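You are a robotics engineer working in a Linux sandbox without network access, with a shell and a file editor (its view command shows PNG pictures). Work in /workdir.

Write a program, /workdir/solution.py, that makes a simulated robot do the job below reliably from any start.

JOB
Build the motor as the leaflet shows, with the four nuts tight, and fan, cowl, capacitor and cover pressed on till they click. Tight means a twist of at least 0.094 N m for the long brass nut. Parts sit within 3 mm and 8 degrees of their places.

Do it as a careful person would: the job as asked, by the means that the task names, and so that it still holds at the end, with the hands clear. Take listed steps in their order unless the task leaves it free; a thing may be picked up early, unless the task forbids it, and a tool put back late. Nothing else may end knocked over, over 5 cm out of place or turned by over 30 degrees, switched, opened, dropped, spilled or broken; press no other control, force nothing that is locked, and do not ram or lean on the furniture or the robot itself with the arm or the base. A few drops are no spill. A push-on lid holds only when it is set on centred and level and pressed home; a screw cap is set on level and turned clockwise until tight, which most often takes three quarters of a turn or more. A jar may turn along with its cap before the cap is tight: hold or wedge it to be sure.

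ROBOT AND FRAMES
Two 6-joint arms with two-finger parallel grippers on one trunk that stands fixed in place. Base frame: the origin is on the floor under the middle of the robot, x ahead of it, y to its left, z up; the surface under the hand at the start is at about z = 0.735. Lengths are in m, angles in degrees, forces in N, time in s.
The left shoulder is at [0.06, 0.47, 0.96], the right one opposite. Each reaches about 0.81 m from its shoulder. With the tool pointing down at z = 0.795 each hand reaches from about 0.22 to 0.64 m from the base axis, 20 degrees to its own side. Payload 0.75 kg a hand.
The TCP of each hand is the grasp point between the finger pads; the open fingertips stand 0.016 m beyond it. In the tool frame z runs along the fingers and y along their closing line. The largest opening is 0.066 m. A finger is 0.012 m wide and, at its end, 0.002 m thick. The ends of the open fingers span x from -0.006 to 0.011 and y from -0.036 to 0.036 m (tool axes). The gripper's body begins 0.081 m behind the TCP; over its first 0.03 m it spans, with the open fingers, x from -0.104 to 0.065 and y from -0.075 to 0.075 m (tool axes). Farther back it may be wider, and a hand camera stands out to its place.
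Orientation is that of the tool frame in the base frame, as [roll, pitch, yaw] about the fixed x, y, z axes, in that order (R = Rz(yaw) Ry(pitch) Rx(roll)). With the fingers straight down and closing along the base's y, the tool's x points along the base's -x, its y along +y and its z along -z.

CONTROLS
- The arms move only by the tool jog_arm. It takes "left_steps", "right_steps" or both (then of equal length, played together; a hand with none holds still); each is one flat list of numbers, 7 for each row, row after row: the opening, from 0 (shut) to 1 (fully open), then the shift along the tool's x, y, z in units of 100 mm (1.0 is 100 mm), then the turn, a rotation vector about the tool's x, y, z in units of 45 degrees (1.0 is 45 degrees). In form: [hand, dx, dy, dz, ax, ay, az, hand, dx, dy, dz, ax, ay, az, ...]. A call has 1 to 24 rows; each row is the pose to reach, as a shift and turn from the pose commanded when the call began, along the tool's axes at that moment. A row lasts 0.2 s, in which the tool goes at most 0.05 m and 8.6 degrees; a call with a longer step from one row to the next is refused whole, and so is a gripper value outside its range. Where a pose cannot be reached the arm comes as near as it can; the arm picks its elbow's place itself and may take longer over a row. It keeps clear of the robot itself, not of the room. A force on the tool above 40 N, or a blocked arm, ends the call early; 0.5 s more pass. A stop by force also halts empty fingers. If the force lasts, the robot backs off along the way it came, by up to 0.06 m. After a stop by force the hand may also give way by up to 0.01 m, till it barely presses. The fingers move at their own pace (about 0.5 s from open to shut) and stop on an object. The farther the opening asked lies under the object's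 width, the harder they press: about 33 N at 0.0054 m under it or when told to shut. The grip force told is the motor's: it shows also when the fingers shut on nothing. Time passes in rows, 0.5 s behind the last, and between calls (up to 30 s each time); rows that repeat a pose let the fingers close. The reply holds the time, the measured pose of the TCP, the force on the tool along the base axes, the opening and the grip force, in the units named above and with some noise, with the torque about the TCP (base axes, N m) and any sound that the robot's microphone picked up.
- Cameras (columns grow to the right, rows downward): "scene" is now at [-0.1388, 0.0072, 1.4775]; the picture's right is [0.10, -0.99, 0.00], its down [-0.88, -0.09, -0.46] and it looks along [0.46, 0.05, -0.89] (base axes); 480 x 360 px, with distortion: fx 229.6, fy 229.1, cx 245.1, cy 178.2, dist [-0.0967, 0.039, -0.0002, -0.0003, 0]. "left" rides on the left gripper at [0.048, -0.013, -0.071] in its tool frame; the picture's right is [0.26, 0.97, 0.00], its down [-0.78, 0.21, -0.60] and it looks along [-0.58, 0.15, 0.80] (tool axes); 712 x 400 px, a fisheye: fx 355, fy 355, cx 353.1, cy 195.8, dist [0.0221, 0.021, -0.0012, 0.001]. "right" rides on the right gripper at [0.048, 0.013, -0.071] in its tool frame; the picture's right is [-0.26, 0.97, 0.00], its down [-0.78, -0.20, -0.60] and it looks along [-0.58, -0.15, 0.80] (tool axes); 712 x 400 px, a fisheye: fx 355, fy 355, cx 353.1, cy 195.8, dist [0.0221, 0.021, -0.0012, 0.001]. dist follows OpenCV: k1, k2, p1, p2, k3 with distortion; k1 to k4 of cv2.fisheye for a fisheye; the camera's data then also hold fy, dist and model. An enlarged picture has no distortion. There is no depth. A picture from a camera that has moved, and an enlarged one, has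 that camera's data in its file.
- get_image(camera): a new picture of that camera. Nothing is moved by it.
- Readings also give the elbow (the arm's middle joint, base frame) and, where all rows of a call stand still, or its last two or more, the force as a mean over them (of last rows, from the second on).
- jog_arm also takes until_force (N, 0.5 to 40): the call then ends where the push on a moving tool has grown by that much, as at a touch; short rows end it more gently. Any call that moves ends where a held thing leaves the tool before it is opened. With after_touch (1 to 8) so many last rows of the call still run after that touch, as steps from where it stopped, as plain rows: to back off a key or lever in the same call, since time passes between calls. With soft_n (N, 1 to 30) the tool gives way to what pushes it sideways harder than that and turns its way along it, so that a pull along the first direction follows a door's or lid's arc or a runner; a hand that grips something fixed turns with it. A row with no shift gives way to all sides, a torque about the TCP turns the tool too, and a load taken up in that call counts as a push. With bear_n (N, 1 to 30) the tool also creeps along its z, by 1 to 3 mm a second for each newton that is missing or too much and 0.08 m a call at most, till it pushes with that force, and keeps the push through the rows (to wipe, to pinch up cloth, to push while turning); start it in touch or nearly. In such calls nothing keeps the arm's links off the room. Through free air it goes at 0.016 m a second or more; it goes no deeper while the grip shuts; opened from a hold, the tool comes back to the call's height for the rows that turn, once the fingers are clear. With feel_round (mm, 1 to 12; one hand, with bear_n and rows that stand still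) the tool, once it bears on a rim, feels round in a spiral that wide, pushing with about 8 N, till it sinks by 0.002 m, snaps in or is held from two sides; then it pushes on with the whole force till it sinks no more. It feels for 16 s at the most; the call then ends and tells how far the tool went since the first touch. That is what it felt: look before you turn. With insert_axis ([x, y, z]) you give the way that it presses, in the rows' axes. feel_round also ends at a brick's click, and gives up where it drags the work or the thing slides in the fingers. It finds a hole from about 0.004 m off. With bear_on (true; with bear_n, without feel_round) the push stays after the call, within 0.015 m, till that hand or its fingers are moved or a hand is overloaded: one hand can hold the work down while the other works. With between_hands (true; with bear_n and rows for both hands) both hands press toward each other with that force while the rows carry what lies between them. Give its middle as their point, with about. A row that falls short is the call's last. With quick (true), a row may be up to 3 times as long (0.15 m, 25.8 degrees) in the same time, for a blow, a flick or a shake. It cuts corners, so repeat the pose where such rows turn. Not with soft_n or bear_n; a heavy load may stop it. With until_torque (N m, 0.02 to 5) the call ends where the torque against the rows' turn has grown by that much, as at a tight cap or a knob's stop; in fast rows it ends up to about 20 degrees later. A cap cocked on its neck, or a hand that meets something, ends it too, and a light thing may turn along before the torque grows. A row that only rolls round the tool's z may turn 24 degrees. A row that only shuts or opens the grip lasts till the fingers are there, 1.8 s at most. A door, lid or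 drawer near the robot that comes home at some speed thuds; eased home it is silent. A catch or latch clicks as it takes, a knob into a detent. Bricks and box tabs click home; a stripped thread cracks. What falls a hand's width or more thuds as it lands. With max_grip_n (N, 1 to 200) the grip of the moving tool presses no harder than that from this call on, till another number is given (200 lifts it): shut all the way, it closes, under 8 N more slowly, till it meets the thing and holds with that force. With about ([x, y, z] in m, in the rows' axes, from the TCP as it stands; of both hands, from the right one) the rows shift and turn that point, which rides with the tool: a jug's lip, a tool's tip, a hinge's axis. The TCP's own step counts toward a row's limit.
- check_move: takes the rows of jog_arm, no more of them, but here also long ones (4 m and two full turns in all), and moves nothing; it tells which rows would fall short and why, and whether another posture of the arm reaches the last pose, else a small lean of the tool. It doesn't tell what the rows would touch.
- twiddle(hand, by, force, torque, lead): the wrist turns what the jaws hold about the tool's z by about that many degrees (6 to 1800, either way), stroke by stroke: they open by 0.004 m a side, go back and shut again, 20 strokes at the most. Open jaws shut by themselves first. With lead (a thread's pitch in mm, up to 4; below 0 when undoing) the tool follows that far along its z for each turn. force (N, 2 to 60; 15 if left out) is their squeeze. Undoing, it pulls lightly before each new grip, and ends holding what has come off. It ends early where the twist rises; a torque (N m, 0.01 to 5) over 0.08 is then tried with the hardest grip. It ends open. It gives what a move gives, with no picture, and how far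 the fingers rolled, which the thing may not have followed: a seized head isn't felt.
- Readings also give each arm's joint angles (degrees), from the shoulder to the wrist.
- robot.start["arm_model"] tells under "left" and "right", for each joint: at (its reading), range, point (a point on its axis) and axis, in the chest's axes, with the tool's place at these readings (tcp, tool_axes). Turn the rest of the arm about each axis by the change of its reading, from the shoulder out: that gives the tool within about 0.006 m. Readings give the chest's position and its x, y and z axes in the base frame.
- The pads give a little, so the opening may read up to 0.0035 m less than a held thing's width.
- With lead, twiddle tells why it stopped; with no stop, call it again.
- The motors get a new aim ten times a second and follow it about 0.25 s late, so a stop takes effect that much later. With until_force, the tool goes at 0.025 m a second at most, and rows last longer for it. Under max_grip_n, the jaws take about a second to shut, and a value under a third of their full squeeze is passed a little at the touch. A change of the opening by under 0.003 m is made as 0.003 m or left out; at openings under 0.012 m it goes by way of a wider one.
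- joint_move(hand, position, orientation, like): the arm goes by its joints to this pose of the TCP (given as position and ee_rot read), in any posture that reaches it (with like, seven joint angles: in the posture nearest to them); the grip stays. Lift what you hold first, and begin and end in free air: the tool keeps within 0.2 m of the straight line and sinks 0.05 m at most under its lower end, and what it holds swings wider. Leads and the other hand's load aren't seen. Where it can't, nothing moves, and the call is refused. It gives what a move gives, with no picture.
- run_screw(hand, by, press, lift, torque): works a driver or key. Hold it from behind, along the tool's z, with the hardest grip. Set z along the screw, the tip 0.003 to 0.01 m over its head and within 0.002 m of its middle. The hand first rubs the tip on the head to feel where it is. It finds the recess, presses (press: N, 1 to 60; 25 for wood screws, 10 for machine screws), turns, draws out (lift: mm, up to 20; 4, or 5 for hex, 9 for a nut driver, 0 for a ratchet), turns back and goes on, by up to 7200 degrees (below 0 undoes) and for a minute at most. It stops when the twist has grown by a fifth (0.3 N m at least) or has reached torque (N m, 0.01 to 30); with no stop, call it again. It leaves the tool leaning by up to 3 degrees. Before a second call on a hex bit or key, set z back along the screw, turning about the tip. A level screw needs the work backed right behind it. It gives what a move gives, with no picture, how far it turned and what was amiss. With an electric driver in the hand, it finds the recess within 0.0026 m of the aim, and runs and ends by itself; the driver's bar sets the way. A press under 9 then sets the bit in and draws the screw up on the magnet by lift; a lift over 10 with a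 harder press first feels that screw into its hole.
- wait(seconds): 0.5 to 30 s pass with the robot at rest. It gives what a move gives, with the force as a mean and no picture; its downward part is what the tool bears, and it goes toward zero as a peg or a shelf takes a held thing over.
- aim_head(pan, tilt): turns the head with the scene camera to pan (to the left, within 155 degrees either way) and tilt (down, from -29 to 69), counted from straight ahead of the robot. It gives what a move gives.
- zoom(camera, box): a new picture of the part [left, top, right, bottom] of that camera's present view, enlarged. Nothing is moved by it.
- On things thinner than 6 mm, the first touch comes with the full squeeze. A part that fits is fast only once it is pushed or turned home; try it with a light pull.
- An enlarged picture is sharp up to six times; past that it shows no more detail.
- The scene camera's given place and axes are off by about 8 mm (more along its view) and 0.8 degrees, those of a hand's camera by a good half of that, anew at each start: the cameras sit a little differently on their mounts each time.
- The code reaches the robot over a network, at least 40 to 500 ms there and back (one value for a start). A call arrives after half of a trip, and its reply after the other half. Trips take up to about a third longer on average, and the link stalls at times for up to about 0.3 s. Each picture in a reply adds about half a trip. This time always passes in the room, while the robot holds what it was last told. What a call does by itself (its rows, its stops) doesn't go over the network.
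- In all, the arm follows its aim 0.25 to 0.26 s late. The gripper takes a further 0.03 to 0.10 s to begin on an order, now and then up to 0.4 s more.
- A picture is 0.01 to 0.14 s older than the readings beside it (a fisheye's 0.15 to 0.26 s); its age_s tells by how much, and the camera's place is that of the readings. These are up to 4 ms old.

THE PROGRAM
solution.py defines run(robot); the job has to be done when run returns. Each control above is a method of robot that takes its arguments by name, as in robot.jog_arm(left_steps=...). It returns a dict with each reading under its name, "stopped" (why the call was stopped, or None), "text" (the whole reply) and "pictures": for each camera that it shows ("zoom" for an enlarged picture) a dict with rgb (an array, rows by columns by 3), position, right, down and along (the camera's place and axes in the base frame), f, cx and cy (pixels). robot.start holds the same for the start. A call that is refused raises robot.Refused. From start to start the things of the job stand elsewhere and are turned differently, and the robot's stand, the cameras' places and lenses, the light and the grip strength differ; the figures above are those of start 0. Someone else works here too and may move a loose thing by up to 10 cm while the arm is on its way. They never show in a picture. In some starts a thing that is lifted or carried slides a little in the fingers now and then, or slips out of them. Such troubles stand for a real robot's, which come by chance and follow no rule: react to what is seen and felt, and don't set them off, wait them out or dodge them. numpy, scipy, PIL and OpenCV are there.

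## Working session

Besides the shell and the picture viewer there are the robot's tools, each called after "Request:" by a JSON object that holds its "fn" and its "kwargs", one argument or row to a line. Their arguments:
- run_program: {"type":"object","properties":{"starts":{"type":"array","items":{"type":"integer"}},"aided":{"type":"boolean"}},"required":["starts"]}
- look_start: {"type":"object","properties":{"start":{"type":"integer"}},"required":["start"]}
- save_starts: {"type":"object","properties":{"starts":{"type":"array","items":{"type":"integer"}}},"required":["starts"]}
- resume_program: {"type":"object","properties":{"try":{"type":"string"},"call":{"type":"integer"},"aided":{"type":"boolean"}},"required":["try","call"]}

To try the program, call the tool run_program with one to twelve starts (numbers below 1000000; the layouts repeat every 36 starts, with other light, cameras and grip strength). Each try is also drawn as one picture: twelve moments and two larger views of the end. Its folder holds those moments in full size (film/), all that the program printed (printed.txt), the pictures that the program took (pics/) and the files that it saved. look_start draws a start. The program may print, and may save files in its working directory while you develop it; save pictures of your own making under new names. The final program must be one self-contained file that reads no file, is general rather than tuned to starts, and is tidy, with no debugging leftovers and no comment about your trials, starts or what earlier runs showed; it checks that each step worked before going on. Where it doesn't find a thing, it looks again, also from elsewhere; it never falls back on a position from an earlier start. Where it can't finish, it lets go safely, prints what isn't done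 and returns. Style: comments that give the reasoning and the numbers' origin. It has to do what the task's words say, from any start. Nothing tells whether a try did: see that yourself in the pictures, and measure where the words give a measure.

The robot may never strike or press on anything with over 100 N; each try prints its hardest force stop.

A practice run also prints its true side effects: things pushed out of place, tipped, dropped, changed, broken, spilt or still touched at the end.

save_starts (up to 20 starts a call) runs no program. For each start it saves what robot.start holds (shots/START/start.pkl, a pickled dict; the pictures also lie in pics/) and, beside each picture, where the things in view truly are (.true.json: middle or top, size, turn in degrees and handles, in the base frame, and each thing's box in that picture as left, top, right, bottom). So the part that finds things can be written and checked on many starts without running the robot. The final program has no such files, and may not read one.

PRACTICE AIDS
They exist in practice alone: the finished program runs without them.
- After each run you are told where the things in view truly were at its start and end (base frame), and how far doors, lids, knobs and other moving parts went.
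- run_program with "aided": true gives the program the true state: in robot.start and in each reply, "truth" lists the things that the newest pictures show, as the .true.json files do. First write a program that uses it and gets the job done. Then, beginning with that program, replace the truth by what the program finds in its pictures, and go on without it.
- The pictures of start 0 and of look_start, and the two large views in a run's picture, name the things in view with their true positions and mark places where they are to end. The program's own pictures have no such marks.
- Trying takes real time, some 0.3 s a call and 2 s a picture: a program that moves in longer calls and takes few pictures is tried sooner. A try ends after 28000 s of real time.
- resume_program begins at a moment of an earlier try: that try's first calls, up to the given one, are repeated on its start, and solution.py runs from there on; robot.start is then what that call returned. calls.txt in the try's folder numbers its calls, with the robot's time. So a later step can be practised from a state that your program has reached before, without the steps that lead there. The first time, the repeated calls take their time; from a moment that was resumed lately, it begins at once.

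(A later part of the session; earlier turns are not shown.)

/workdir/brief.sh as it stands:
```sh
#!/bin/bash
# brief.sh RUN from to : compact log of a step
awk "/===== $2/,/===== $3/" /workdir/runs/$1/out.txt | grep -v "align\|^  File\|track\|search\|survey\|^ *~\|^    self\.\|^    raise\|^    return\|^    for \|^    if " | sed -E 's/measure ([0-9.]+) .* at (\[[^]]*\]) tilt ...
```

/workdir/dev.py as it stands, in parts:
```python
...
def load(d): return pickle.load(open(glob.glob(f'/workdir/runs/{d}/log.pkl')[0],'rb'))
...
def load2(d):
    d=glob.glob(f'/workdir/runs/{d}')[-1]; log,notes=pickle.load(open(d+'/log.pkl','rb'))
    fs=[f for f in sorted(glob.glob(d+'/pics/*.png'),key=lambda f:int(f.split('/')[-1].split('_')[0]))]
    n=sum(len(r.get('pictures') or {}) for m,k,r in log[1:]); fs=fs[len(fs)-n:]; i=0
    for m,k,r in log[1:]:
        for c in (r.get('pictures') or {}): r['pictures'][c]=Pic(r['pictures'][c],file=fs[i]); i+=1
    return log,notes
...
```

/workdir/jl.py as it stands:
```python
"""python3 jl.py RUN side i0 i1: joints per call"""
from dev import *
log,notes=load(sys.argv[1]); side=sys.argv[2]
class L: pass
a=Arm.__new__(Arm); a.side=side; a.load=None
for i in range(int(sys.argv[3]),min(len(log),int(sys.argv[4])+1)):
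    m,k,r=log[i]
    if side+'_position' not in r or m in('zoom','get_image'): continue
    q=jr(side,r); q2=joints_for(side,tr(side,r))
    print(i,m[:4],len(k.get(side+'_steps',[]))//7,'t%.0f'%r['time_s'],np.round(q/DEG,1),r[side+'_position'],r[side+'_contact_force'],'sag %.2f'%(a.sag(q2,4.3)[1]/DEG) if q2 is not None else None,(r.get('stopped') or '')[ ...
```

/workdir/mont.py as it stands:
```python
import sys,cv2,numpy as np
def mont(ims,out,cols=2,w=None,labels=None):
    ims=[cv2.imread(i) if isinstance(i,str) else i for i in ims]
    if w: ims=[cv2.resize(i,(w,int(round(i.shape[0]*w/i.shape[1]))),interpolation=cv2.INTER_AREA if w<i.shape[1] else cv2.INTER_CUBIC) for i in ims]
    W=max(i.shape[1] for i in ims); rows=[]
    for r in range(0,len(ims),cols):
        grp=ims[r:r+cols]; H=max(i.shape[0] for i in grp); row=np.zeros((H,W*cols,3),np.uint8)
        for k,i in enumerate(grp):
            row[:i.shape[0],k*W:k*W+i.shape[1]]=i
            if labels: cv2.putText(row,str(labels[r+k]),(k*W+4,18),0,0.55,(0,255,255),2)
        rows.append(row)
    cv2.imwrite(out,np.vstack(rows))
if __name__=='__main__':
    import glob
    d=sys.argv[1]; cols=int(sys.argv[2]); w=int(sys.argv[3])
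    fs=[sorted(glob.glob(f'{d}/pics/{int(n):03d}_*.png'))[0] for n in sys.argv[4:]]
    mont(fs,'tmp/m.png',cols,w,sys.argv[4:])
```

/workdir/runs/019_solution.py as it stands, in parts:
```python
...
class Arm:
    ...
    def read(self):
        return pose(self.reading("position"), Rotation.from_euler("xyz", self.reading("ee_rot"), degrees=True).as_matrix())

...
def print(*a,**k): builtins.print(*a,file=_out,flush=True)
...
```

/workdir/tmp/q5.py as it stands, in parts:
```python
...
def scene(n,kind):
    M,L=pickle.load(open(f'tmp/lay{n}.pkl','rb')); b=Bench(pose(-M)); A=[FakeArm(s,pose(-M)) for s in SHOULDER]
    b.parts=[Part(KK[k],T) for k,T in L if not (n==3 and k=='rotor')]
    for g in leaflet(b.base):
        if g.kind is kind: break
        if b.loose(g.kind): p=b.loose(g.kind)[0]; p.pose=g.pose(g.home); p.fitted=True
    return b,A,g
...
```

```bash
cd /workdir && awk '/===== nuts/,/===== slinger/' runs/019_start40/out.txt | grep "stroke\|align\|track\|touch" | sed -n 10,60p | cut -c1-130; python3 - <<'E'
import re
for s in (37,38,39,40,41,9,11):
    t=open(f'runs/019_start{s}/out.txt').read(); t=t[t.find('===== nuts'):]
    print(s,[ (m[0],m[1].split()) for m in re.findall(r'track ([\d.]+).*base \[(.*)\]',t)][:26:2])
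E
```

```text
    align 0.72 0.70 [ 0.21 -0.19 -0.69] [ 0.25 -0.22 -0.74]
    align 0.61 0.62 [-0.3   0.33 -0.79] [-0.85 -0.42 -0.32]
    align 0.85 0.84 [ 0.26 -0.09 -0.01] [ 0.23 -0.08 -0.02]
    align 0.61 0.63 [-0.24  0.66 -1.01] [-0.18  0.9  -1.11]
  touch t=1558 nut left lean 45 head -8 cost 3.3
   track 0.70 [ 0.26 -0.13 -0.18] [-0.02  0.06  0.28] base [0.39 0.01]
    align 0.92 0.91 [-0.13  0.11  0.17] [-0.07  0.12  0.11]
    align 0.62 0.63 [-0.5  -0.34 -0.39] [-0.26  0.4  -0.9 ]
    stroke z 127.3 [13.9 13.9] [ 0.06 -1.38 -0.19] [-3.0, 1.9, 0.1] [-0.01, -0.08, 0.02]
    stroke z 127.1 [13.9 13.9] [ 0.18 -1.26  0.84] [-4.1, 2.4, 0.2] [0.01, -0.08, 0.05]
    stroke z 126.9 [13.5 12.2] [ 0.62 -2.44  0.77] [-5.6, 2.0, 1.4] [0.0, -0.07, 0.03]
    stroke z 126.8 [12.1 12.2] [ 0.5  -0.96  1.09] [-7.5, 5.0, 1.6] [0.06, -0.03, 0.08]
    stroke z 126.6 [12.1 12.2] [ 0.21 -0.1   0.94] [-8.5, 5.5, 1.5] [0.02, -0.09, 0.02]
    stroke z 126.4 [12.1 12.1] [0.51 0.41 0.4 ] [-6.8, 3.5, 0.5] [0.02, -0.1, 0.05]
    stroke z 126.3 [12.1 12.1] [ 0.64  0.97 -0.07] [-5.8, 3.7, 1.3] [0.07, -0.05, 0.03]
    stroke z 126.1 [12.1 12.1] [ 0.55  0.8  -0.5 ] [-7.2, 5.6, -0.2] [0.1, -0.01, 0.05]
    stroke z 125.9 [12.1 12.1] [ 0.62  1.02 -0.11] [-4.3, 3.4, 0.2] [0.05, -0.12, 0.06]
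    stroke z 125.8 [12.1 12.1] [ 0.94  1.53 -0.41] [-5.7, 3.7, 1.1] [0.05, -0.04, 0.03]
    stroke z 125.6 [12.1 12.1] [1.04 1.18 0.46] [-5.3, 2.8, 0.9] [0.07, -0.05, 0.06]
    stroke z 125.4 [12.1 12.1] [ 0.98  1.32 -0.59] [-5.4, 4.7, 0.4] [0.03, -0.08, 0.04]
    align 0.65 0.66 [ 1.1  -0.65  0.32] [ 1.9  -1.69  0.07]
    align 0.29 0.64 [ 0.42  0.45 -0.65] [ 0.9  -2.64 -0.05]
    stroke z 125.2 [12.1 12.1] [ 0.91  1.56 -0.58] [-6.8, 4.6, 1.7] [0.11, -0.03, 0.05]
    stroke z 125.0 [12.1 12.1] [ 1.32  1.42 -0.09] [-7.3, 6.4, 1.2] [0.04, -0.06, 0.02]
    stroke z 124.9 [12.1 12.1] [ 1.01  2.16 -0.24] [-5.1, 3.7, 0.1] [0.07, -0.07, 0.06]
    stroke z 124.7 [12.1 12.1] [1.2  1.77 0.19] [-5.7, 3.9, 1.0] [0.06, -0.04, 0.0]
    stroke z 124.5 [12.1 12.1] [ 1.36  2.05 -0.2 ] [-5.5, 3.7, 0.4] [0.06, -0.11, 0.04]
    stroke z 124.4 [12.1 12.1] [ 1.75  1.98 -0.71] [-5.5, 4.1, 2.1] [0.05, -0.12, 0.04]
    stroke z 124.2 [12.1 12.1] [ 1.74  2.29 -0.85] [-6.3, 4.0, 1.8] [0.06, -0.07, 0.02]
    stroke z 124.0 [12.1 12.1] [ 1.59  2.46 -0.62] [-3.0, 3.0, -0.2] [0.04, -0.1, 0.03]
    stroke z 123.9 [12.1 12.1] [ 1.71  2.29 -0.26] [-5.8, 3.3, 0.7] [0.08, -0.08, 0.01]
    stroke z 123.7 [12.1 12.1] [ 1.9   2.76 -0.91] [-4.8, 3.9, 0.9] [0.04, -0.05, 0.07]
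    stroke z 123.5 [12.1 12.1] [ 1.83  2.73 -1.21] [-5.4, 3.7, -0.5] [0.05, -0.08, 0.06]
    stroke z 123.4 [12.1 12.1] [2.23 2.42 0.4 ] [-5.6, 3.9, 1.0] [0.05, -0.09, 0.08]
    align 0.14 0.63 [-0.06 -0.4   0.26] [ 4.   -2.81  0.23]
    align 0.22 0.24 [-0.1  -0.35 -0.31] [-0.16 -0.68 -0.94]
    stroke z 122.5 [12.1 12.1] [ 1.59  3.49 -0.13] [-5.3, 3.3, 0.6] [0.07, -0.08, 0.09]
    stroke z 122.4 [11.9 12.1] [1.95 3.16 0.05] [-5.6, 3.6, 0.2] [0.1, -0.13, 0.08]
    align 0.16 0.63 [-0.13 -0.41  0.32] [ 4.17 -2.96  0.43]
    align 0.19 0.25 [ 0.12 -0.28 -0.22] [ 0.6  -0.67 -0.88]
   track 0.19 [ 0.14  0.34 -0.22] [ 0.05  0.   -1.23] base [0.39 0.01]
    align 0.20 0.19 [-0.34  0.19 -0.08] [-0.56  0.53 -0.49]
    align 0.21 0.17 [-0.01 -0.02  0.08] [-1.52  0.27 -0.03]
    align 0.19 0.21 [-0.04  0.17 -0.18] [-0.68  0.12  0.3 ]
    align 0.21 0.15 [0.12 0.08 0.01] [-0.68  0.08  0.18]
    align 0.22 0.24 [-0.05  0.01  0.14] [-0.88  0.48  0.02]
    align 0.20 0.15 [ 0.33 -0.   -0.01] [-0.5  -0.23 -0.02]
    align 0.20 0.20 [ 0.36  0.41 -0.23] [-0.1   0.9  -0.49]
    align 0.20 0.26 [ 0.15  0.02 -0.23] [-0.44  0.42 -0.02]
    align 0.22 0.20 [-0.29  0.14  0.28] [-0.54  0.57  0.18]
    align 0.21 0.17 [ 0.16 -0.03 -0.2 ] [-0.5  -0.41  0.27]
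37 [('0.54', ['0.', '0.']), ('0.50', ['2.01', '-1.56']), ('0.51', ['1.16', '-1.06']), ('0.58', ['0.17', '0.23']), ('0.61', ['-0.52', '1.52']), ('0.66', ['0.43', '1.57']), ('0.64', ['0.31', '1.28']), ('0.65', ['0.31', '1.28']), ('0.79', ['0.31', '1.28']), ('0.65', ['-0.09', '2.64']), ('0.47', ['-0.48', '1.89']), ('0.48', ['-0.48', '1.89']), ('0.46', ['-0.3', '0.8'])]
38 [('0.56', ['0.19', '-0.11']), ('0.64', ['0.19', '-0.11']), ('0.56', ['0.19', '-0.11']), ('0.62', ['-0.6', '0.25']), ('0.46', ['0.48', '0.29']), ('0.42', ['0.76', '0.98']), ('0.36', ['0.76', '0.98']), ('0.37', ['0.76', '0.98'])]
39 [('0.58', ['-0.35', '-0.62']), ('0.62', ['-0.35', '-0.62']), ('0.62', ['0.39', '-0.16']), ('0.61', ['0.25', '-1.13']), ('0.69', ['0.4', '-0.84']), ('0.78', ['0.72', '-0.75']), ('0.53', ['0.72', '-0.75'])]
40 [('0.63', ['-0.32', '-0.96']), ('0.19', ['0.39', '0.01']), ('0.17', ['0.39', '0.01']), ('0.46', ['0.39', '0.01']), ('0.46', ['3.7', '-1.46']), ('0.59', ['3.68', '-3.71']), ('0.65', ['3.46', '-2.48'])]
41 [('0.41', ['0.', '0.']), ('0.39', ['-0.23', '0.67']), ('0.40', ['-0.23', '0.67'])]
9 [('0.66', ['-0.02', '0.35']), ('0.17', ['-0.81', '-0.63']), ('0.18', ['-0.81', '-0.63']), ('0.14', ['-0.81', '-0.63'])]
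11 [('0.33', ['0.', '0.']), ('0.44', ['0.', '0.']), ('0.39', ['0.8', '-1.07'])]
```

```bash
cd /workdir && python3 showv.py 019_start39 1 1 | tr ' ' '\n' | grep nut | tail -9 | tr '\n' ' '; ./brief.sh 019_start42 stator cover | cut -c1-600; grep -i "stator" runs/019_start42/printed.txt | cut -c1-400 | tail -4
```

```text
928:nut 930:nut 956:nut 968:nut 970:nut 1004:nut 1006:nut 1040:nut 1042:nut ===== stator t=298 call 161
plan t=298 stator left lean 75 head -90 cost 19.6 drag [-76.7 117.1 0. ] ahead -2.6|L [(0.39), (0.62), (0.05), (0.18)] [ 5.1 0.3 -3.2] at [162.8 11.9 -2.9] tilt 17.3
plan t=325 stator left lean 70 head -90 cost 18.3 drag [-76.8 117.0 0. ] ahead -2.6|G [-1.1 -0.2 -0.8] w 59.2 force 33.3|m 0.4 [ 85.8 133.1 15.5] 13.9|m 0.6 [ 97.8 118.1 21.9] 11.6
carry stator left lean 70 head -90 cost 4.3 ahead -2.6|m 0.2 [ 3.9 1.7 77.4 ] 1.1|m 0.6 [ 5.8 5.8 76.5] 8.1
t=374 the stator has shifted in the fingers|m 0.7 [ 5.7 5.5 142.3 ] 6.8
carry stator left lean 70 head -90 cost 3.8 ahead -2.6|m 0.7 [ 2.4 1.5 75.3] 0.8
t=391 something is in the left hand's way|! jog_arm {'heard': 'thud', 'stopped in row 17 (left hand)': 'the held thing left the tool
t=400 the stator has slipped out of the fingers|L [(0.74)] [-0.1 0.5 -0.4] at [-80.5 256.4 29.0] tilt 89.4
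t=500 no stator is to be had|FAILED stator Trouble('no stator is to be had')|Traceback (most recent call last):|<run_path>.Trouble: no stator is to be had||===== cover t=533 call 244|
  t=374 the stator has shifted in the fingers
  t=400 the stator has slipped out of the fingers
  t=500 no stator is to be had
FAILED stator Trouble('no stator is to be had')
```

```bash
cd /workdir && python3 showv.py 019_start39 3 330 956 928 930; cp tmp/m.png tmp/m1.png; python3 showv.py 019_start42 4 400 160-205; python3 jl.py 019_start42 left 176 200 | cut -c1-140
```

```text
176 jog_ 5 t360 [ -29.8   40.1   92.3 -119.    15.1  119.6] [0.5748, 0.1224, 0.8372] [3.5, -1.9, -9.3] sag 2.29 
178 jog_ 3 t362 [ -30.    38.    92.3 -111.9   13.6  112.3] [0.5747, 0.122, 0.8533] [1.2, -0.9, -8.6] sag 2.28 
179 jog_ 4 t364 [ -30.1   31.2   92.2 -110.3   13.5  110.9] [0.5813, 0.1172, 0.9271] [1.4, 0.1, -8.6] sag 2.25 
180 jog_ 12 t366 [-36.3  38.6  65.5 -51.1  53.3  80.8] [0.4834, 0.0051, 0.9577] [-4.0, 3.2, -6.2] sag 2.36 
182 jog_ 10 t369 [-36.1  43.9  69.9 -57.4  48.2  91.8] [0.4832, 0.0063, 0.8867] [0.2, -0.8, -4.6] sag 2.39 
183 jog_ 0 t374 [-36.   44.1  70.  -57.8  48.2  92. ] [0.4833, 0.0068, 0.8853] [-1.6, 0.0, -4.5] sag 2.39 
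186 jog_ 9 t378 [-36.1  39.3  65.3 -50.7  53.   81.4] [0.4863, 0.0068, 0.9503] [-0.1, -0.3, -8.8] sag 2.37 
188 jog_ 5 t380 [-34.6  38.5  70.8 -61.9  52.2  91.7] [0.4808, 0.0099, 0.9482] [5.1, -4.3, -6.3] sag 2.33 
190 jog_ 9 t383 [-34.5  44.   74.1 -69.1  49.2 103.3] [0.479, 0.0106, 0.8842] [-0.4, 0.0, -3.8] sag 2.35 
191 jog_ 0 t385 [-34.5  44.2  74.2 -69.3  49.4 103.5] [0.4782, 0.0107, 0.8822] [-0.9, 0.7, -6.1] sag 2.35 
194 jog_ 1 t386 [-34.2  44.7  72.7 -68.7  50.2 102.2] [0.4819, 0.0101, 0.885] [-4.5, 2.6, -5.2] sag 2.36 
195 jog_ 5 t388 [-34.5  45.4  73.7 -70.   49.2 104.6] [0.4793, 0.0095, 0.874] [0.5, 0.1, -3.9] sag 2.36 
196 jog_ 7 t390 [-34.3  45.6  74.3 -72.6  49.3 106.2] [0.4795, 0.0088, 0.8736] [-2.8, 6.3, 6.4] sag 2.36 
197 jog_ 2 t391 [-34.5  45.6  72.6 -68.6  50.  101.8] [0.48, 0.0088, 0.8764] [1.6, 0.0, -9.4] sag 2.37 
198 jog_ 10 t394 [-34.6  39.5  67.9 -60.4  54.   88.9] [0.4831, 0.007, 0.9528] [3.0, -2.0, -8.3] sag 2.35 
199 jog_ 22 t398 [-4.8 -7.8 99.9 -8.6 84.2 12.7] [0.3875, 0.4126, 1.057] [-0.6, 0.0, -0.8] sag 1.17 stopped in row 17 (left hand): the held 
200 jog_ 6 t400 [  0.3 -15.9 105.9  -0.3  88.7  -0. ] [0.3395, 0.4703, 1.065] [2.7, 0.3, 1.3] sag 0.93 
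```

View /workdir/tmp/m1.png

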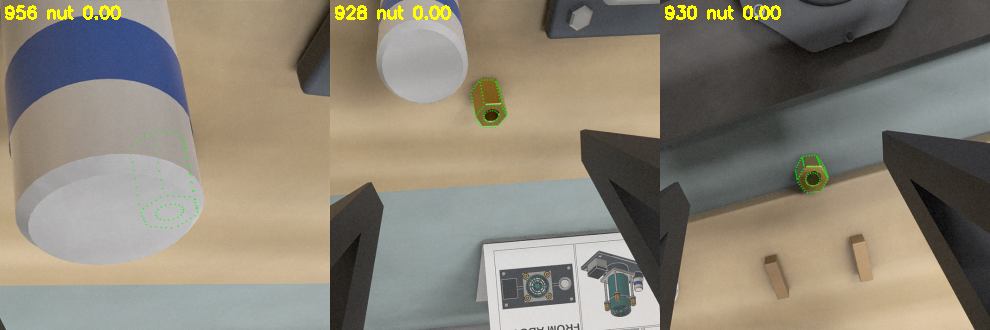

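View /workdir/tmp/m.png

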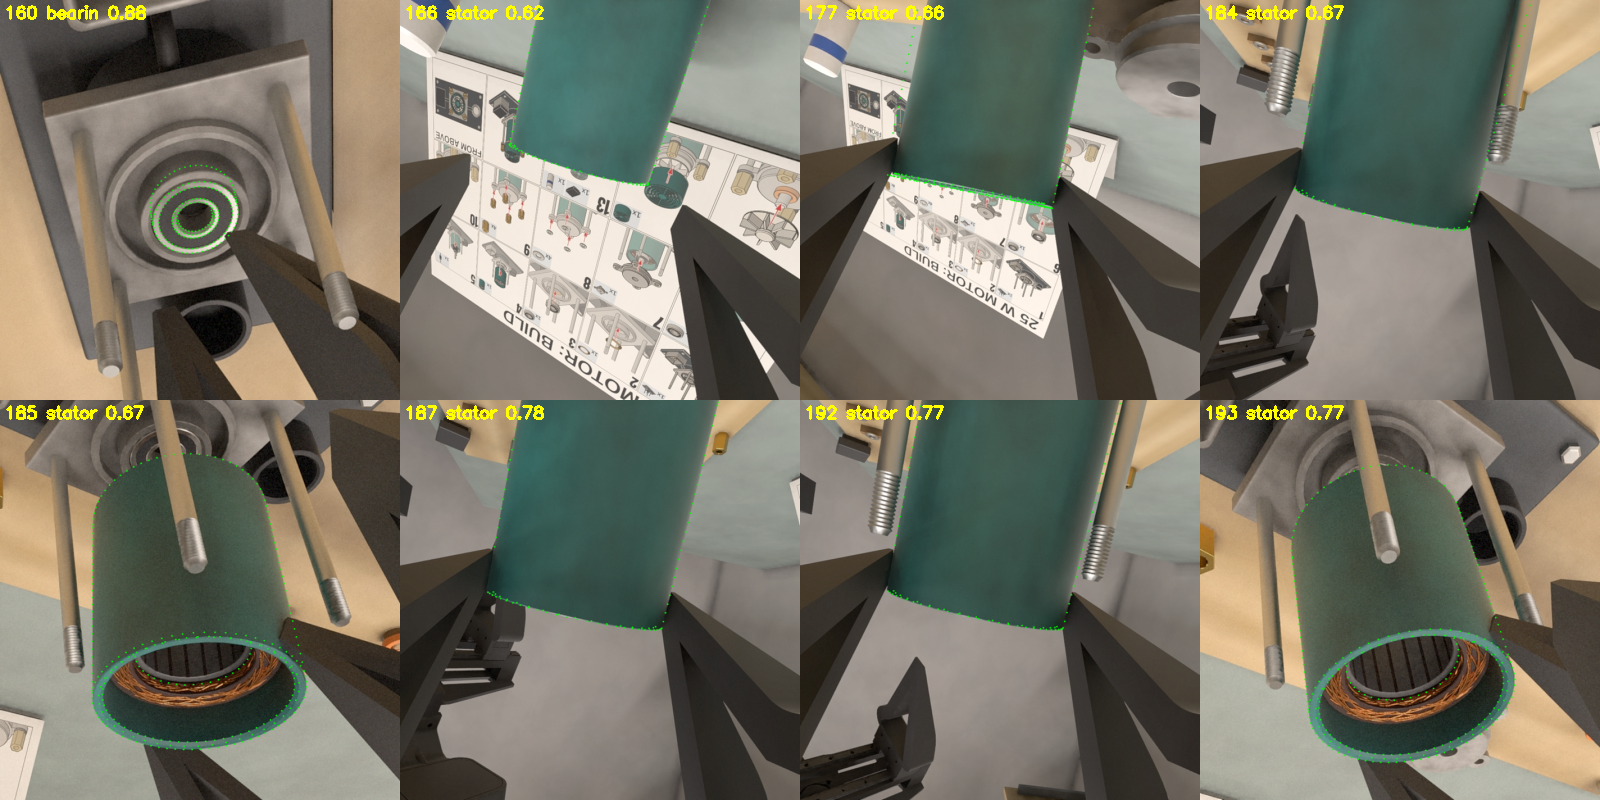

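```bash
cd /workdir && ./brief.sh 019_start17 "lower bear" "cover" | cut -c1-420 | head -40; ./brief.sh 019_start17 "capacitor" "zzz" | cut -c1-420 | head -12
```

```text
===== lower bearing t=258 call 137
plan t=258 top end shield left lean 55 head -75 cost 7.9 -> spot [ -40. -180.] lying False|L [(0.69), (0.59), (0.56)] [ 1.6 -1.3 -2.2] at [169.2 7.4 -5.9] tilt 22.4
plan t=279 top end shield left lean 55 head -75 cost 8.0 -> spot [ -40. -180.] lying False|G [-1.4 1.1 -1.5] w 52.0 force 32.9|m 0.4 [171.4 9.6 19.0] 22.0|m 0.4 [171.6 9.6 18.9] 21.9
carry top end shield left lean 55 head -76 cost 4.1 -> spot [ -40. -180.] lying False tilt|! jog_arm {'stopped in row 10 (left hand)': 'the held thing left the tool; the commanded p
t=304 the top end shield has slipped out of the fingers
plan t=387 bearing right lean 40 head 45 cost 4.6|L [(0.15), (-0.04), (0.71)] [-14.4 5.8 1.2] at [-197.7 -51.8 -4.4] tilt 54.3
plan t=399 bearing left lean 65 head -128 cost 9.1|L [(0.83)] [-1.6 9.5 0.1] at [-199.4 -42.2 -4.3] tilt 60.8
plan t=433 bearing left lean 80 head -120 cost 5.6|G [-1.1 -2.1 2.5] w 0.8 force 0.1
t=442 the fingers missed the bearing
t=555 no bearing is to be seen
plan t=658 bearing left lean 50 head -128 cost 6.6|L [(0.7), (-0.04), (0.56)] [ 1.6 -6.3 0.6] at [-198.8 270.2 -2.5] tilt 62.3
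plan t=674 bearing left lean 80 head -120 cost 5.9|G [-0.6 -0.4 -0.2 ] w 0.4 force 0.0
t=683 the fingers missed the bearing|FAILED lower bearing Trouble('the fingers missed the bearing')|Traceback (most recent call last):|<run_path>.Trouble: the fingers missed the bearing||===== stator t=696 call 314
plan t=696 stator left lean 15 head -90 cost 0.5|L [(0.86)] [-0.9 -1.2 -0.3] at [151.7 301.5 -0.9] tilt 0.4
plan t=699 stator left lean 15 head -90 cost 0.5|G [ 0.0 0.0 -1.2] w 59.2 force 32.8|! jog_arm {'stopped in row 7 (left hand)': 'the held thing left the tool; the commanded po
t=708 the stator has slipped out of the fingers
plan t=802 stator left lean 15 head -90 cost 0.5|L [(0.87)] [-0.9 -1.0 -0.3] at [151.5 302.0 -0.8] tilt 0.4
plan t=813 stator left lean 15 head -90 cost 0.5|G [-0.5 0.2 -1.1] w 59.2 force 32.9|m 0.8 [149.2 303.6 25.4] 0.7
carry stator left lean 15 head -90 cost 0.2|m 0.7 [ 1.8 -0.3 79.1] 0.5|m 0.7 [-0.5 1.0 48.1] 0.6|m 0.7 [ 0.5 -0.1 48.3] 0.5|sink [ 0.6 -0.7 45.4] s3.1 F1.0 0.3 -1.0|sink [ 0.4 -1.5 42.1] s4.1 F-0.4 1.5 2.7|m 0.7 [ 0.1 0.0 41.7] 0.3|===== rotor t=892 call 418
plan t=892 rotor left lean 20 head -53 cost 0.5|L [(0.77)] [-1.0 -0.4 -0.0] at [ 31.3 268.5 -0.1] tilt 0.3
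plan t=902 rotor left lean 20 head -53 cost 0.5|G [-0.8 -1.1 -0.6] w 9.4 force 32.8|m 0.8 [ 28.9 268.5 29.8] 0.3
carry rotor left lean 20 head -52 cost 0.0|m 0.7 [ 0.9 -1.0 86.8] 0.3|m 0.7 [-0.5 0.1 62.5] 0.3|sink [-1.4 0.2 57.7] s1.1 F0.4 -0.8 -0.2|sink [-0.4 0.0 50.6] s-1.1 F1.6 -1.1 -0.4|sink [-0.7 0.2 46.4] s1.8 F0.3 -0.9 -2.0|sink [-0.4 0.1 39.1] s-1.3 F1.0 -0.8 -0.9|sink [-0.4 0.3 33.1] s0.0 F0.9 -0.6 -1.7|sink [-0.5 0.3 28.0] s0.9 F0.7 -0.4 -1.1|sink [-0.3 0.3 21.7] s-0.3 F0.8 -0.7 -1.4|sink [-0.3 0.6 15.8] s-0.9 F0.0 -0
touch t=949 rotor left lean 25 head -53 cost 0.7|sink [-0.3 0.9 15.5] s-0.3 F0.2 -1.0 1.6|press 6 [-2.7 3.1 -8.9] [0.3, 0.7, 6.4]|m 0.3 [ 0.1 -0.2 20.4] 0.7
touch t=971 rotor left lean 25 head -53 cost 0.7|sink [-1.6 -1.8 17.1] s1.4 F-0.3 0.1 0.4|sink [-1.3 -1.9 15.7] s1.9 F0.9 -0.8 1.9|press 6 [-3.4 0.1 -8.7] [1.3, -2.5, 5.8]|m 0.3 [-0.1 -0.1 20.7] 0.7
t=1153 the rotor has not stayed in its place
t=1374 no rotor is to be seen
t=1622 no rotor is to be seen
t=1835 no rotor is to be seen|FAILED rotor Trouble('no rotor is to be seen')|Traceback (most recent call last):|<run_path>.Trouble: no rotor is to be seen||===== cover t=1845 call 686|
===== capacitor t=1961 call 760
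plan t=1961 capacitor right lean 15 head 60 cost 3.4 -> spot [-120. -60.] lying False tilt|L [(0.88)] [-1.2 -0.2 -0.1] at [ 92.0 -139.6 -0.1] tilt 0.1
plan t=1986 capacitor right lean 15 head 60 cost 3.4 -> spot [-120. -60.] lying False tilt|G [-1.8 0.2 -0.5] w 23.6 force 19.3|m 0.9 [ 91.1 -138.1 27.4] 0.1
carry capacitor right lean 15 head 61 cost 3.1 -> spot [-120. -60.] lying False tilt 0|m 0.9 [-124.8 -59.4 25.3 ] 0.5|! jog_arm {'stopped in row 2 (right hand)': 'the held thing left the tool; the commanded p
t=2028 the capacitor has slipped out of the fingers
plan t=2281 capacitor left lean 5 head -75 cost 0.1|L [(0.95)] [ 0.0 0.0 -0.0] at [-122.7 -56.8 -0.0] tilt 0.1
plan t=2302 capacitor left lean 5 head -75 cost 0.1|G [ 1.1 0.4 -0.2] w 23.6 force 19.0|m 0.9 [-123.1 -55.7 30.5] 0.3
carry capacitor left lean 5 head -75 cost 0.1|m 0.7 [ 0.6 71.0 57.2] 0.5|m 0.7 [-0.5 72.2 30.4] 0.2|sink [-0.7 72.5 25.7] s1.3 F1.1 -1.3 1.5|sink [ 0.1 72.2 21.1] s1.4 F0.1 -0.7 2.6|sink [ 0.0 72.1 16.1] s1.0 F-0.1 -0.6 3.1|sink [-0.1 72.0 12.8] s0.4 F-0.7 -0.3 7.0|m 0.8 [ 0.0 72.0 12.9] 0.4
touch t=2346 capacitor left lean 0 head -45 cost 0.0|sink [-0.4 71.9 12.7] s1.4 F-0.1 0.2 4.1|sink [ 1.7 70.3 12.6] s5.9 F-0.4 0.9 10.7|press 6 [ 0.5 -0.9 4.6] [0.4, -0.8, 8.0]|! jog_arm {'heard': 'snap'}|press 12 [-1.2 0.6 0.0] [1.6, -0.8, 8.2]|spri 258, stat 892, cove 1961, capa 2373|calls 900 real 3711 cpu 959|
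```

```bash
cd /workdir && ./brief.sh 019_start11 "nuts" "slinger" | cut -c1-520 | head -24; ./brief.sh 019_start18 "lower bear" "cover" | cut -c1-480 | head -24
```

```text
===== nuts t=2688 call 1148
plan t=2688 nut left lean 10 head -38 cost 0.2|L [(0.89)] [ 0.2 -0.2 -0.1] at [-133.6 43.7 -0.1] tilt 0.3
plan t=2693 nut left lean 10 head -38 cost 0.2|G [-1.5 0.0 -1.9] w 12.1 force 32.9|m 0.8 [-132.7 41.4 29.2] 1.7
carry nut left lean 10 head -38 cost 0.0|! jog_arm {'heard': 'thud', 'stopped in row 5 (left hand)': 'the held thing left the tool;
t=2713 the nut has slipped out of the fingers
plan t=2824 nut left lean 10 head -38 cost 0.2|L [(0.89)] [ 0.2 -0.1 -0.2] at [-132.6 40.2 -0.3 ] tilt 0.5
plan t=2837 nut left lean 10 head -38 cost 0.2|G [-2.5 0.6 -1.1 ] w 12.1 force 32.9|m 0.8 [-130.9 38.9 30.4] 1.7
carry nut left lean 10 head -38 cost 0.0|m 0.7 [ 30.2 30.1 161.4] 1.2|m 0.8 [ 27.6 27.7 133.6] 0.2|sink [ 28.2 27.1 126.1 ] s-1.6 F1.6 0.0 2.4|m 0.8 [ 28.2 27.7 127.3] 0.6
touch t=2873 nut left lean 10 head -8 cost 0.2|m 0.8 [ 28.2 27.4 127.4] 0.1|stroke z 127.5 [13.9 13.9] [ 0.1 -0.0 -1.3] [-6.5, 5.0, 0.6] [-0.01, -0.1, 0.0]|stroke z 127.3 [13.9 13.9] [ 0.6 -0.9 -0.5] [-3.5, 2.2, -0.1] [-0.04, -0.07, 0.0]|stroke z 127.1 [13.9 13.9] [ 0.3 -0.0 -0.8] [-5.8, 4.7, -0.3] [-0.01, -0.05, 0.0]|stroke z 127.0 [13.9 13.9] [-0.1 1.5 -1.2] [-6.1, 5.3, 1.6] [0.1, -0.14, 0.0]|stroke z 126.8 [13.9 13.9] [-0.0 1.0 0.1] [-5.2, 5.1, 0.3] [-0.05, -0.05, 0.0]|stroke z 126.6 [13.9 13.9] [ 0.3 0.3 -0.8] 
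plan t=3092 nut right lean 25 head 53 cost 1.6|L [(0.75)] [-0.0 0.2 -0.0] at [ -65.6 -354.2 -0.1] tilt 0.5
plan t=3101 nut right lean 25 head 53 cost 1.6|G [ 0.2 -0.4 -0.5] w 12.1 force 33.2|m 0.8 [ -63.9 -350.8 29.1] 1.4
carry nut right lean 25 head 53 cost 0.0|m 0.7 [-31.2 -24.4 160.6] 0.7|m 0.6 [-28.8 -29.3 138.8] 5.2
t=3152 the nut has shifted in the fingers|m 0.9 [-28.1 -28.8 137.7] 7.7
carry nut right lean 25 head 55 cost 0.0|m 0.7 [-30.3 -29.1 158.1] 0.3|m 0.8 [-28.0 -26.9 138.6] 0.4|m 0.8 [-27.4 -27.4 138.8] 0.7|sink [-26.4 -26.5 138.3] s5.5 F-1.5 -1.1 9.7|sink [-24.8 -24.1 137.1 ] s10.2 F-2.4 -3.3 14.2|m 0.7 [-31.6 -27.7 158.7] 8.0
t=3212 the nut has shifted in the fingers|m 0.9 [-113.4 -520.5 288.7 ] 44.4
carry nut right lean 25 head 121 cost 5.7 -> spot [-120. -60.] lying False tilt 0|m 0.9 [-123.8 -58.4 23.5] 0.6|sink [-120.2 -59.4 -0.6] s1.8 F-2.4 -2.0 2.4|sink [-119.3 -58.1 -0.5] s2.0 F-3.3 -4.0 5.8|sink [-118.7 -56.6 -0.6] s4.0 F-3.7 -4.1 9.3
plan t=3353 nut left lean 10 head -45 cost 0.1|L [(0.95)] [ 2.5 2.6 -0.1] at [-117.4 -57.3 -0.1] tilt 0.3
plan t=3368 nut left lean 10 head -45 cost 0.1|G [ 0.1 0.1 -0. ] w 12.2 force 32.7|m 0.8 [-117.3 -56.6 27.6] 0.4
carry nut left lean 10 head -46 cost 0.0|m 0.8 [-26.6 -26.9 159.9] 0.4|m 0.7 [-27.4 -28.2 138.7] 0.3|sink [-26.6 -29.2 138.2] s5.5 F0.1 0.3 14.3|sink [-25.5 -30.6 138.0] s11.2 F-1.5 2.3 16.3|m 0.8 [-30.7 -28.6 160.1] 5.0
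t=3413 the nut has shifted in the fingers|m 0.9 [-30.3 -28.6 163.3] 6.5
carry nut left lean 10 head -47 cost 0.0|m 0.6 [-29.9 -28.4 154.6] 2.6
t=3420 the nut has shifted in the fingers|FAILED nuts Trouble('the nut has shifted in the fingers')|Traceback (most recent call last):|strokes = self.persist(lambda attempt: self.screw_on(goal, attempt))|strokes = self.persist(lambda attempt: self.screw_on(goal, attempt))|<run_path>.Trouble: the nut has shifted in the fingers||m 0.8 [-29.2 -29.0 153.3] 0.2|m 0.9 [-119.6 -61.7 23.9 ] 1.6|sink [-121.1 -60.1 -0.7] s0.8 F-1.0 2.4 4.8|sink [-120.9 -60.5 -0.8] s1.9 F-0.9 2.2 6.7|sink [-120.9 -60.5 -0.9] s3.8 F-3.4 5.4 10
===== lower bearing t=244 call 131
t=244 no bearing is to be seen
plan t=318 bearing left lean 55 head -120 cost 8.3|L [(0.83)] [ 1.7 11.6 1.2] at [-196.5 497.7 -2.9] tilt 55.9
plan t=342 bearing left lean 70 head -120 cost 13.0|! jog_arm {'left hand out of reach, approached as far as the arm can': "row 7 (row 7: the |G [ 0.1 -0.2 -2.3] w 0.0 force 12.8
t=392 the fingers missed the bearing
t=472 no bearing is to be seen
plan t=536 bearing left lean 40 head -45 cost 5.9|L [(0.45), (0.35), (0.34), (0.76)] [ 5.8 0.9 -2.4] at [-125.2 280.4 4.9] tilt 4.1
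plan t=551 bearing left lean 40 head -45 cost 6.1|G [-0.1 0.4 -0.1] w 25.2 force 18.8|m 0.7 [-123.9 279.5 36.3] 0.8
carry bearing left lean 40 head -45 cost 4.9|m 0.7 [ 1.5 -0.3 76.9] 1.7|m 0.7 [ 0.6 -0.1 54.2] 0.2|sink [ 0.8 -0.6 50.1] s1.9 F-2.4 2.4 4.5|sink [ 1. -0.6 49.8] s2.3 F-4.2 4.9 7.4|sink [ 1.0 -0.5 48.4] s3.3 F-3.6 6.4 8.3|m 0.4 [ 1.1 -0.6 47.9] 9.6
touch t=615 bearing left lean 35 head -45 cost 2.6|sink [ 0.8 1.0 48.0] s2.0 F-0.2 1.0 3.0|sink [ 1.2 0.6 47.5] s5.5 F-6.0 7.0 11.7|press 6 [1.2 0.6 4.4 ] [-2.6, 3.4, 11.5]|m 0.4 [-0.0 -0.0 48.8] 9.1
touch t=642 bearing left lean 35 head -45 cost 2.6|sink [ 0.5 -0.2 47.8] s1.7 F-2.3 3.2 5.1|sink [ 0.8 -0.4 47.5] s5.7 F-5.3 7.4 10.8|press 6 [ 0.8 -0.4 4.2] [-2.7, 2.4, 11.3]|press 12 [ 0.7 -0.2 4.2] [-1.0, 1.3, 14.3]|press 18 [ 0.8 -0.2 4.2] [1.2, -1.7, 19.0]|m 0.8 [ 0.7 0.2 48.6] 20.9
t=671 the bearing is stuck short of its place|FAILED lower bearing Trouble('the bearing is stuck short of its place')|Traceback (most recent call last):|<run_path>.Trouble: the bearing is stuck short of its place||===== stator t=684 call 332
plan t=684 stator right lean 50 head -0 cost 7.1 drag [ -22.4 -117.8 0. ]|L [(0.44), (0.65), (0.47), (0.33)] [ 3.7 0.3 -3.2] at [161.9 -84.5 -3.0] tilt 18.7
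plan t=694 stator right lean 45 head -0 cost 6.6 drag [ -22.3 -117.8 0. ]|G [-1.0 0.0 -0.4] w 59.7 force 33.1|m 0.8 [ 141.2 -201.2 23.3] 18.3
carry stator right lean 45 head -0 cost 1.7|m 0.7 [ 0.1 0.8 77.2] 0.3|m 0.7 [-0.1 -0.6 48.9] 0.4|sink [ 0.1 -0.5 43.3 ] s0.3 F-0.9 -0.1 -3.9|sink [ 0.4 -0.6 42.1] s1.0 F0.3 0.0 -3.6|m 0.8 [ 0.2 -0.3 41.8] 0.2|===== rotor t=761 call 372
plan t=761 rotor left lean 30 head -53 cost 1.0|L [(0.87)] [ 0.0 0.0 -0.1] at [138.6 291.0 -0.3 ] tilt 0.3
plan t=775 rotor left lean 30 head -53 cost 1.0|G [-0.6 -1.2 -0.3] w 9.3 force 33.1|m 0.7 [138.1 291.1 28.6] 1.1
carry rotor left lean 30 head -52 cost 0.0|m 0.7 [ 2.7 1.0 87.1] 0.5|m 0.7 [-0.4 0.6 61.5 ] 0.3|sink [-0.2 -0.2 57.7] s2.2 F0.4 -0.7 -0.2|sink [ 1.2 -1.6 52.7 ] s1.0 F1.3 -1.1 0.0|sink [ 2.6 -3.5 51.9] s5.3 F0.0 -0.5 3.7|m 0.6 [-2.2 3.5 84.8] 2.3
t=819 the rotor has shifted in the fingers|m 0.7 [-2.0 3.8 85.5 ] 2.8
carry rotor left lean 30 head -52 cost 0.0|m 0.7 [ 1.6 -0.6 89.3] 0.6|m 0.7 [-1.4 0.7 60.5] 0.3|m 0.7 [-0.3 -0.6 58.9] 0.6|sink [ 0.6 -0.6 53.2] s0.3 F1.1 -1.2 -1.2|sink [ 2.2 -2.3 51.7] s4.5 F0.3 0.0 2.9|m 0.6 [-2.7 1.3 84.8] 1.7|m 0.7 [-0.4 0.5 62.2] 0.6|sink [-0.7 -0.6 56.7] s0.5 F1.3 0.5 -0.2|sink [ 0.5 -1.4 51.8] s1.1 F0.4 -1.1 0.7|sink [ 2.3 -3.7 51.9] s6.0 F0.5 -1.5 3.6|m 0.6 [-1.8 3.2 84.4 ] 2.0
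t=894 the rotor has shifted in the fingers|m 0.8 [-165.7 478.7 199.7 ] 32.1
carry rotor left lean 30 head -24 cost 0.0 -> spot [-140. 380.] lying False tilt 32|m 0.8 [-166.3 392.7 25.8] 30.7|sink [-167.4 393.6 1.5] s2.8 F-0.2 0.3 5.2|sink [-164.8 392.8 -0.4] s4.0 F2.1 -0.7 5.9
plan t=999 rotor left lean 30 head -52 cost 1.7|L [(0.14), (0.05), (0.21), (0.01)] [-28.1 18.3 15.3] at [-168.1 398.3 15.3] tilt 90.0
t=1003 the rotor is not where it was
```

```bash
cd /workdir && for s in 36 37 38 39 40 41 42 43 9 11 17 18; do grep -A3 "===== rotor" runs/019_start$s/out.txt | grep locate | head -1 | sed -E "s/.* at/$s/"; done; python3 showv.py 019_start18 1 1 | tr ' ' '\n' | grep "rot\|bea" | head -40 | tr '\n' ' '
```

```text
36 [ 23.91 258.73  -0.26] tilt 0.2
37 [ 26.41 256.63  -0.33] tilt 0.2
38 [109.2  337.65  -0.33] tilt 0.3
39 [-55.13 373.33  -0.33] tilt 0.2
40 [ 97.51 344.98  -0.56] tilt 0.0
41 [ 96.55 371.46  -0.04] tilt 0.2
43 [-12.29 309.2   -0.76] tilt 0.1
9 [-94.85 354.1   -0.39] tilt 0.2
11 [-126.01  365.12   -0.43] tilt 0.3
17 [ 31.38 268.59  -0.12] tilt 0.3
18 [138.62 291.04  -0.3 ] tilt 0.3
164:bea 170:bea 206:bea 234:bea 257:bea 266:bea 273:bea 274:bea 281:bea 282:bea 290:bea 291:bea 307:bea 308:bea 326:bea 327:bea 376:rot 383:rot 390:rot 391:rot 398:rot 399:rot 404:rot 405:rot 406:rot 411:rot 412:rot 422:rot 423:rot 433:rot 434:rot 438:rot 439:rot 452:rot 453:rot 458:rot 459:rot 493:rot 496:rot 508:rot 
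```

```bash
cd /workdir && python3 showv.py 019_start18 4 400 170 206 376 290 291 326 327 493
```

```text
(no output)
```

View /workdir/tmp/m.png

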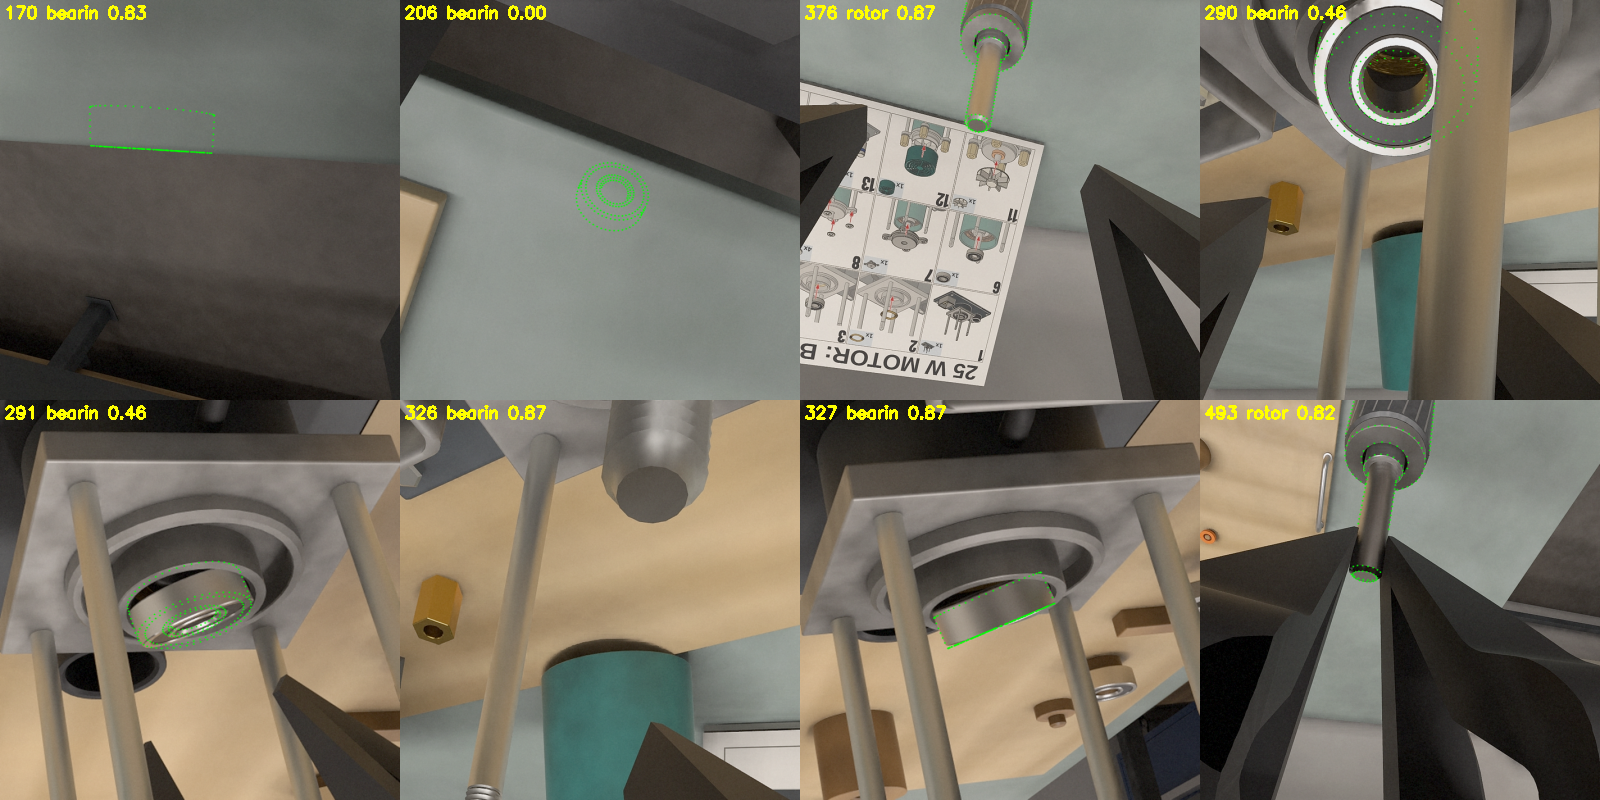

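```bash
cd /workdir && python3 - <<'E'
from dev import *
ims=[];lab=[]
for s in (38,18,11,36):
    log,notes=load2(f'019_start{s}')
    idx=[i for i,l in enumerate(log) if l[0]=='zoom' and l[1]['camera']=='scene']
    for i in (idx[4],idx[8]):
        ims.append(log[i][2]['pictures']['zoom']['rgb'][:,:,::-1].copy()); lab.append(f'{s} {i}')
mont(ims,'tmp/m.png',4,400,lab)
E
python3 - <<'E'
import json,glob
f=sorted(glob.glob('/workdir/shots/18/pics/*scene.true.json') or glob.glob('/workdir/shots/*/pics/*scene.true.json'))[0]
d=json.load(open(f)); print(f)
for t in (d if isinstance(d,list) else d.get('things',d)): print({k:v for k,v in t.items() if k in('name','middle','top','size')})
E
```

```text
/workdir/shots/18/pics/000_scene.true.json
{'name': 'wave spring', 'size': [0.026, 0.026, 0.002]}
{'name': 'small ball bearing', 'size': [0.026, 0.026, 0.008]}
{'name': 'small ball bearing', 'size': [0.026, 0.026, 0.008]}
{'name': 'small stator', 'size': [0.06, 0.06, 0.072]}
{'name': 'small rotor', 'size': [0.031, 0.031, 0.127]}
{'name': 'top end shield', 'size': [0.072, 0.072, 0.024]}
{'name': 'tie rod washer', 'size': [0.015, 0.015, 0.002]}
{'name': 'tie rod washer', 'size': [0.015, 0.015, 0.002]}
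{'name': 'tie rod washer', 'size': [0.015, 0.015, 0.002]}
{'name': 'tie rod washer', 'size': [0.015, 0.015, 0.002]}
{'name': 'slinger ring', 'size': [0.02, 0.02, 0.005]}
{'name': 'long brass nut', 'size': [0.013, 0.015, 0.018]}
{'name': 'long brass nut', 'size': [0.013, 0.015, 0.018]}
{'name': 'long brass nut', 'size': [0.013, 0.015, 0.018]}
{'name': 'long brass nut', 'size': [0.013, 0.015, 0.018]}
{'name': 'cooling fan', 'size': [0.05, 0.05, 0.014]}
```

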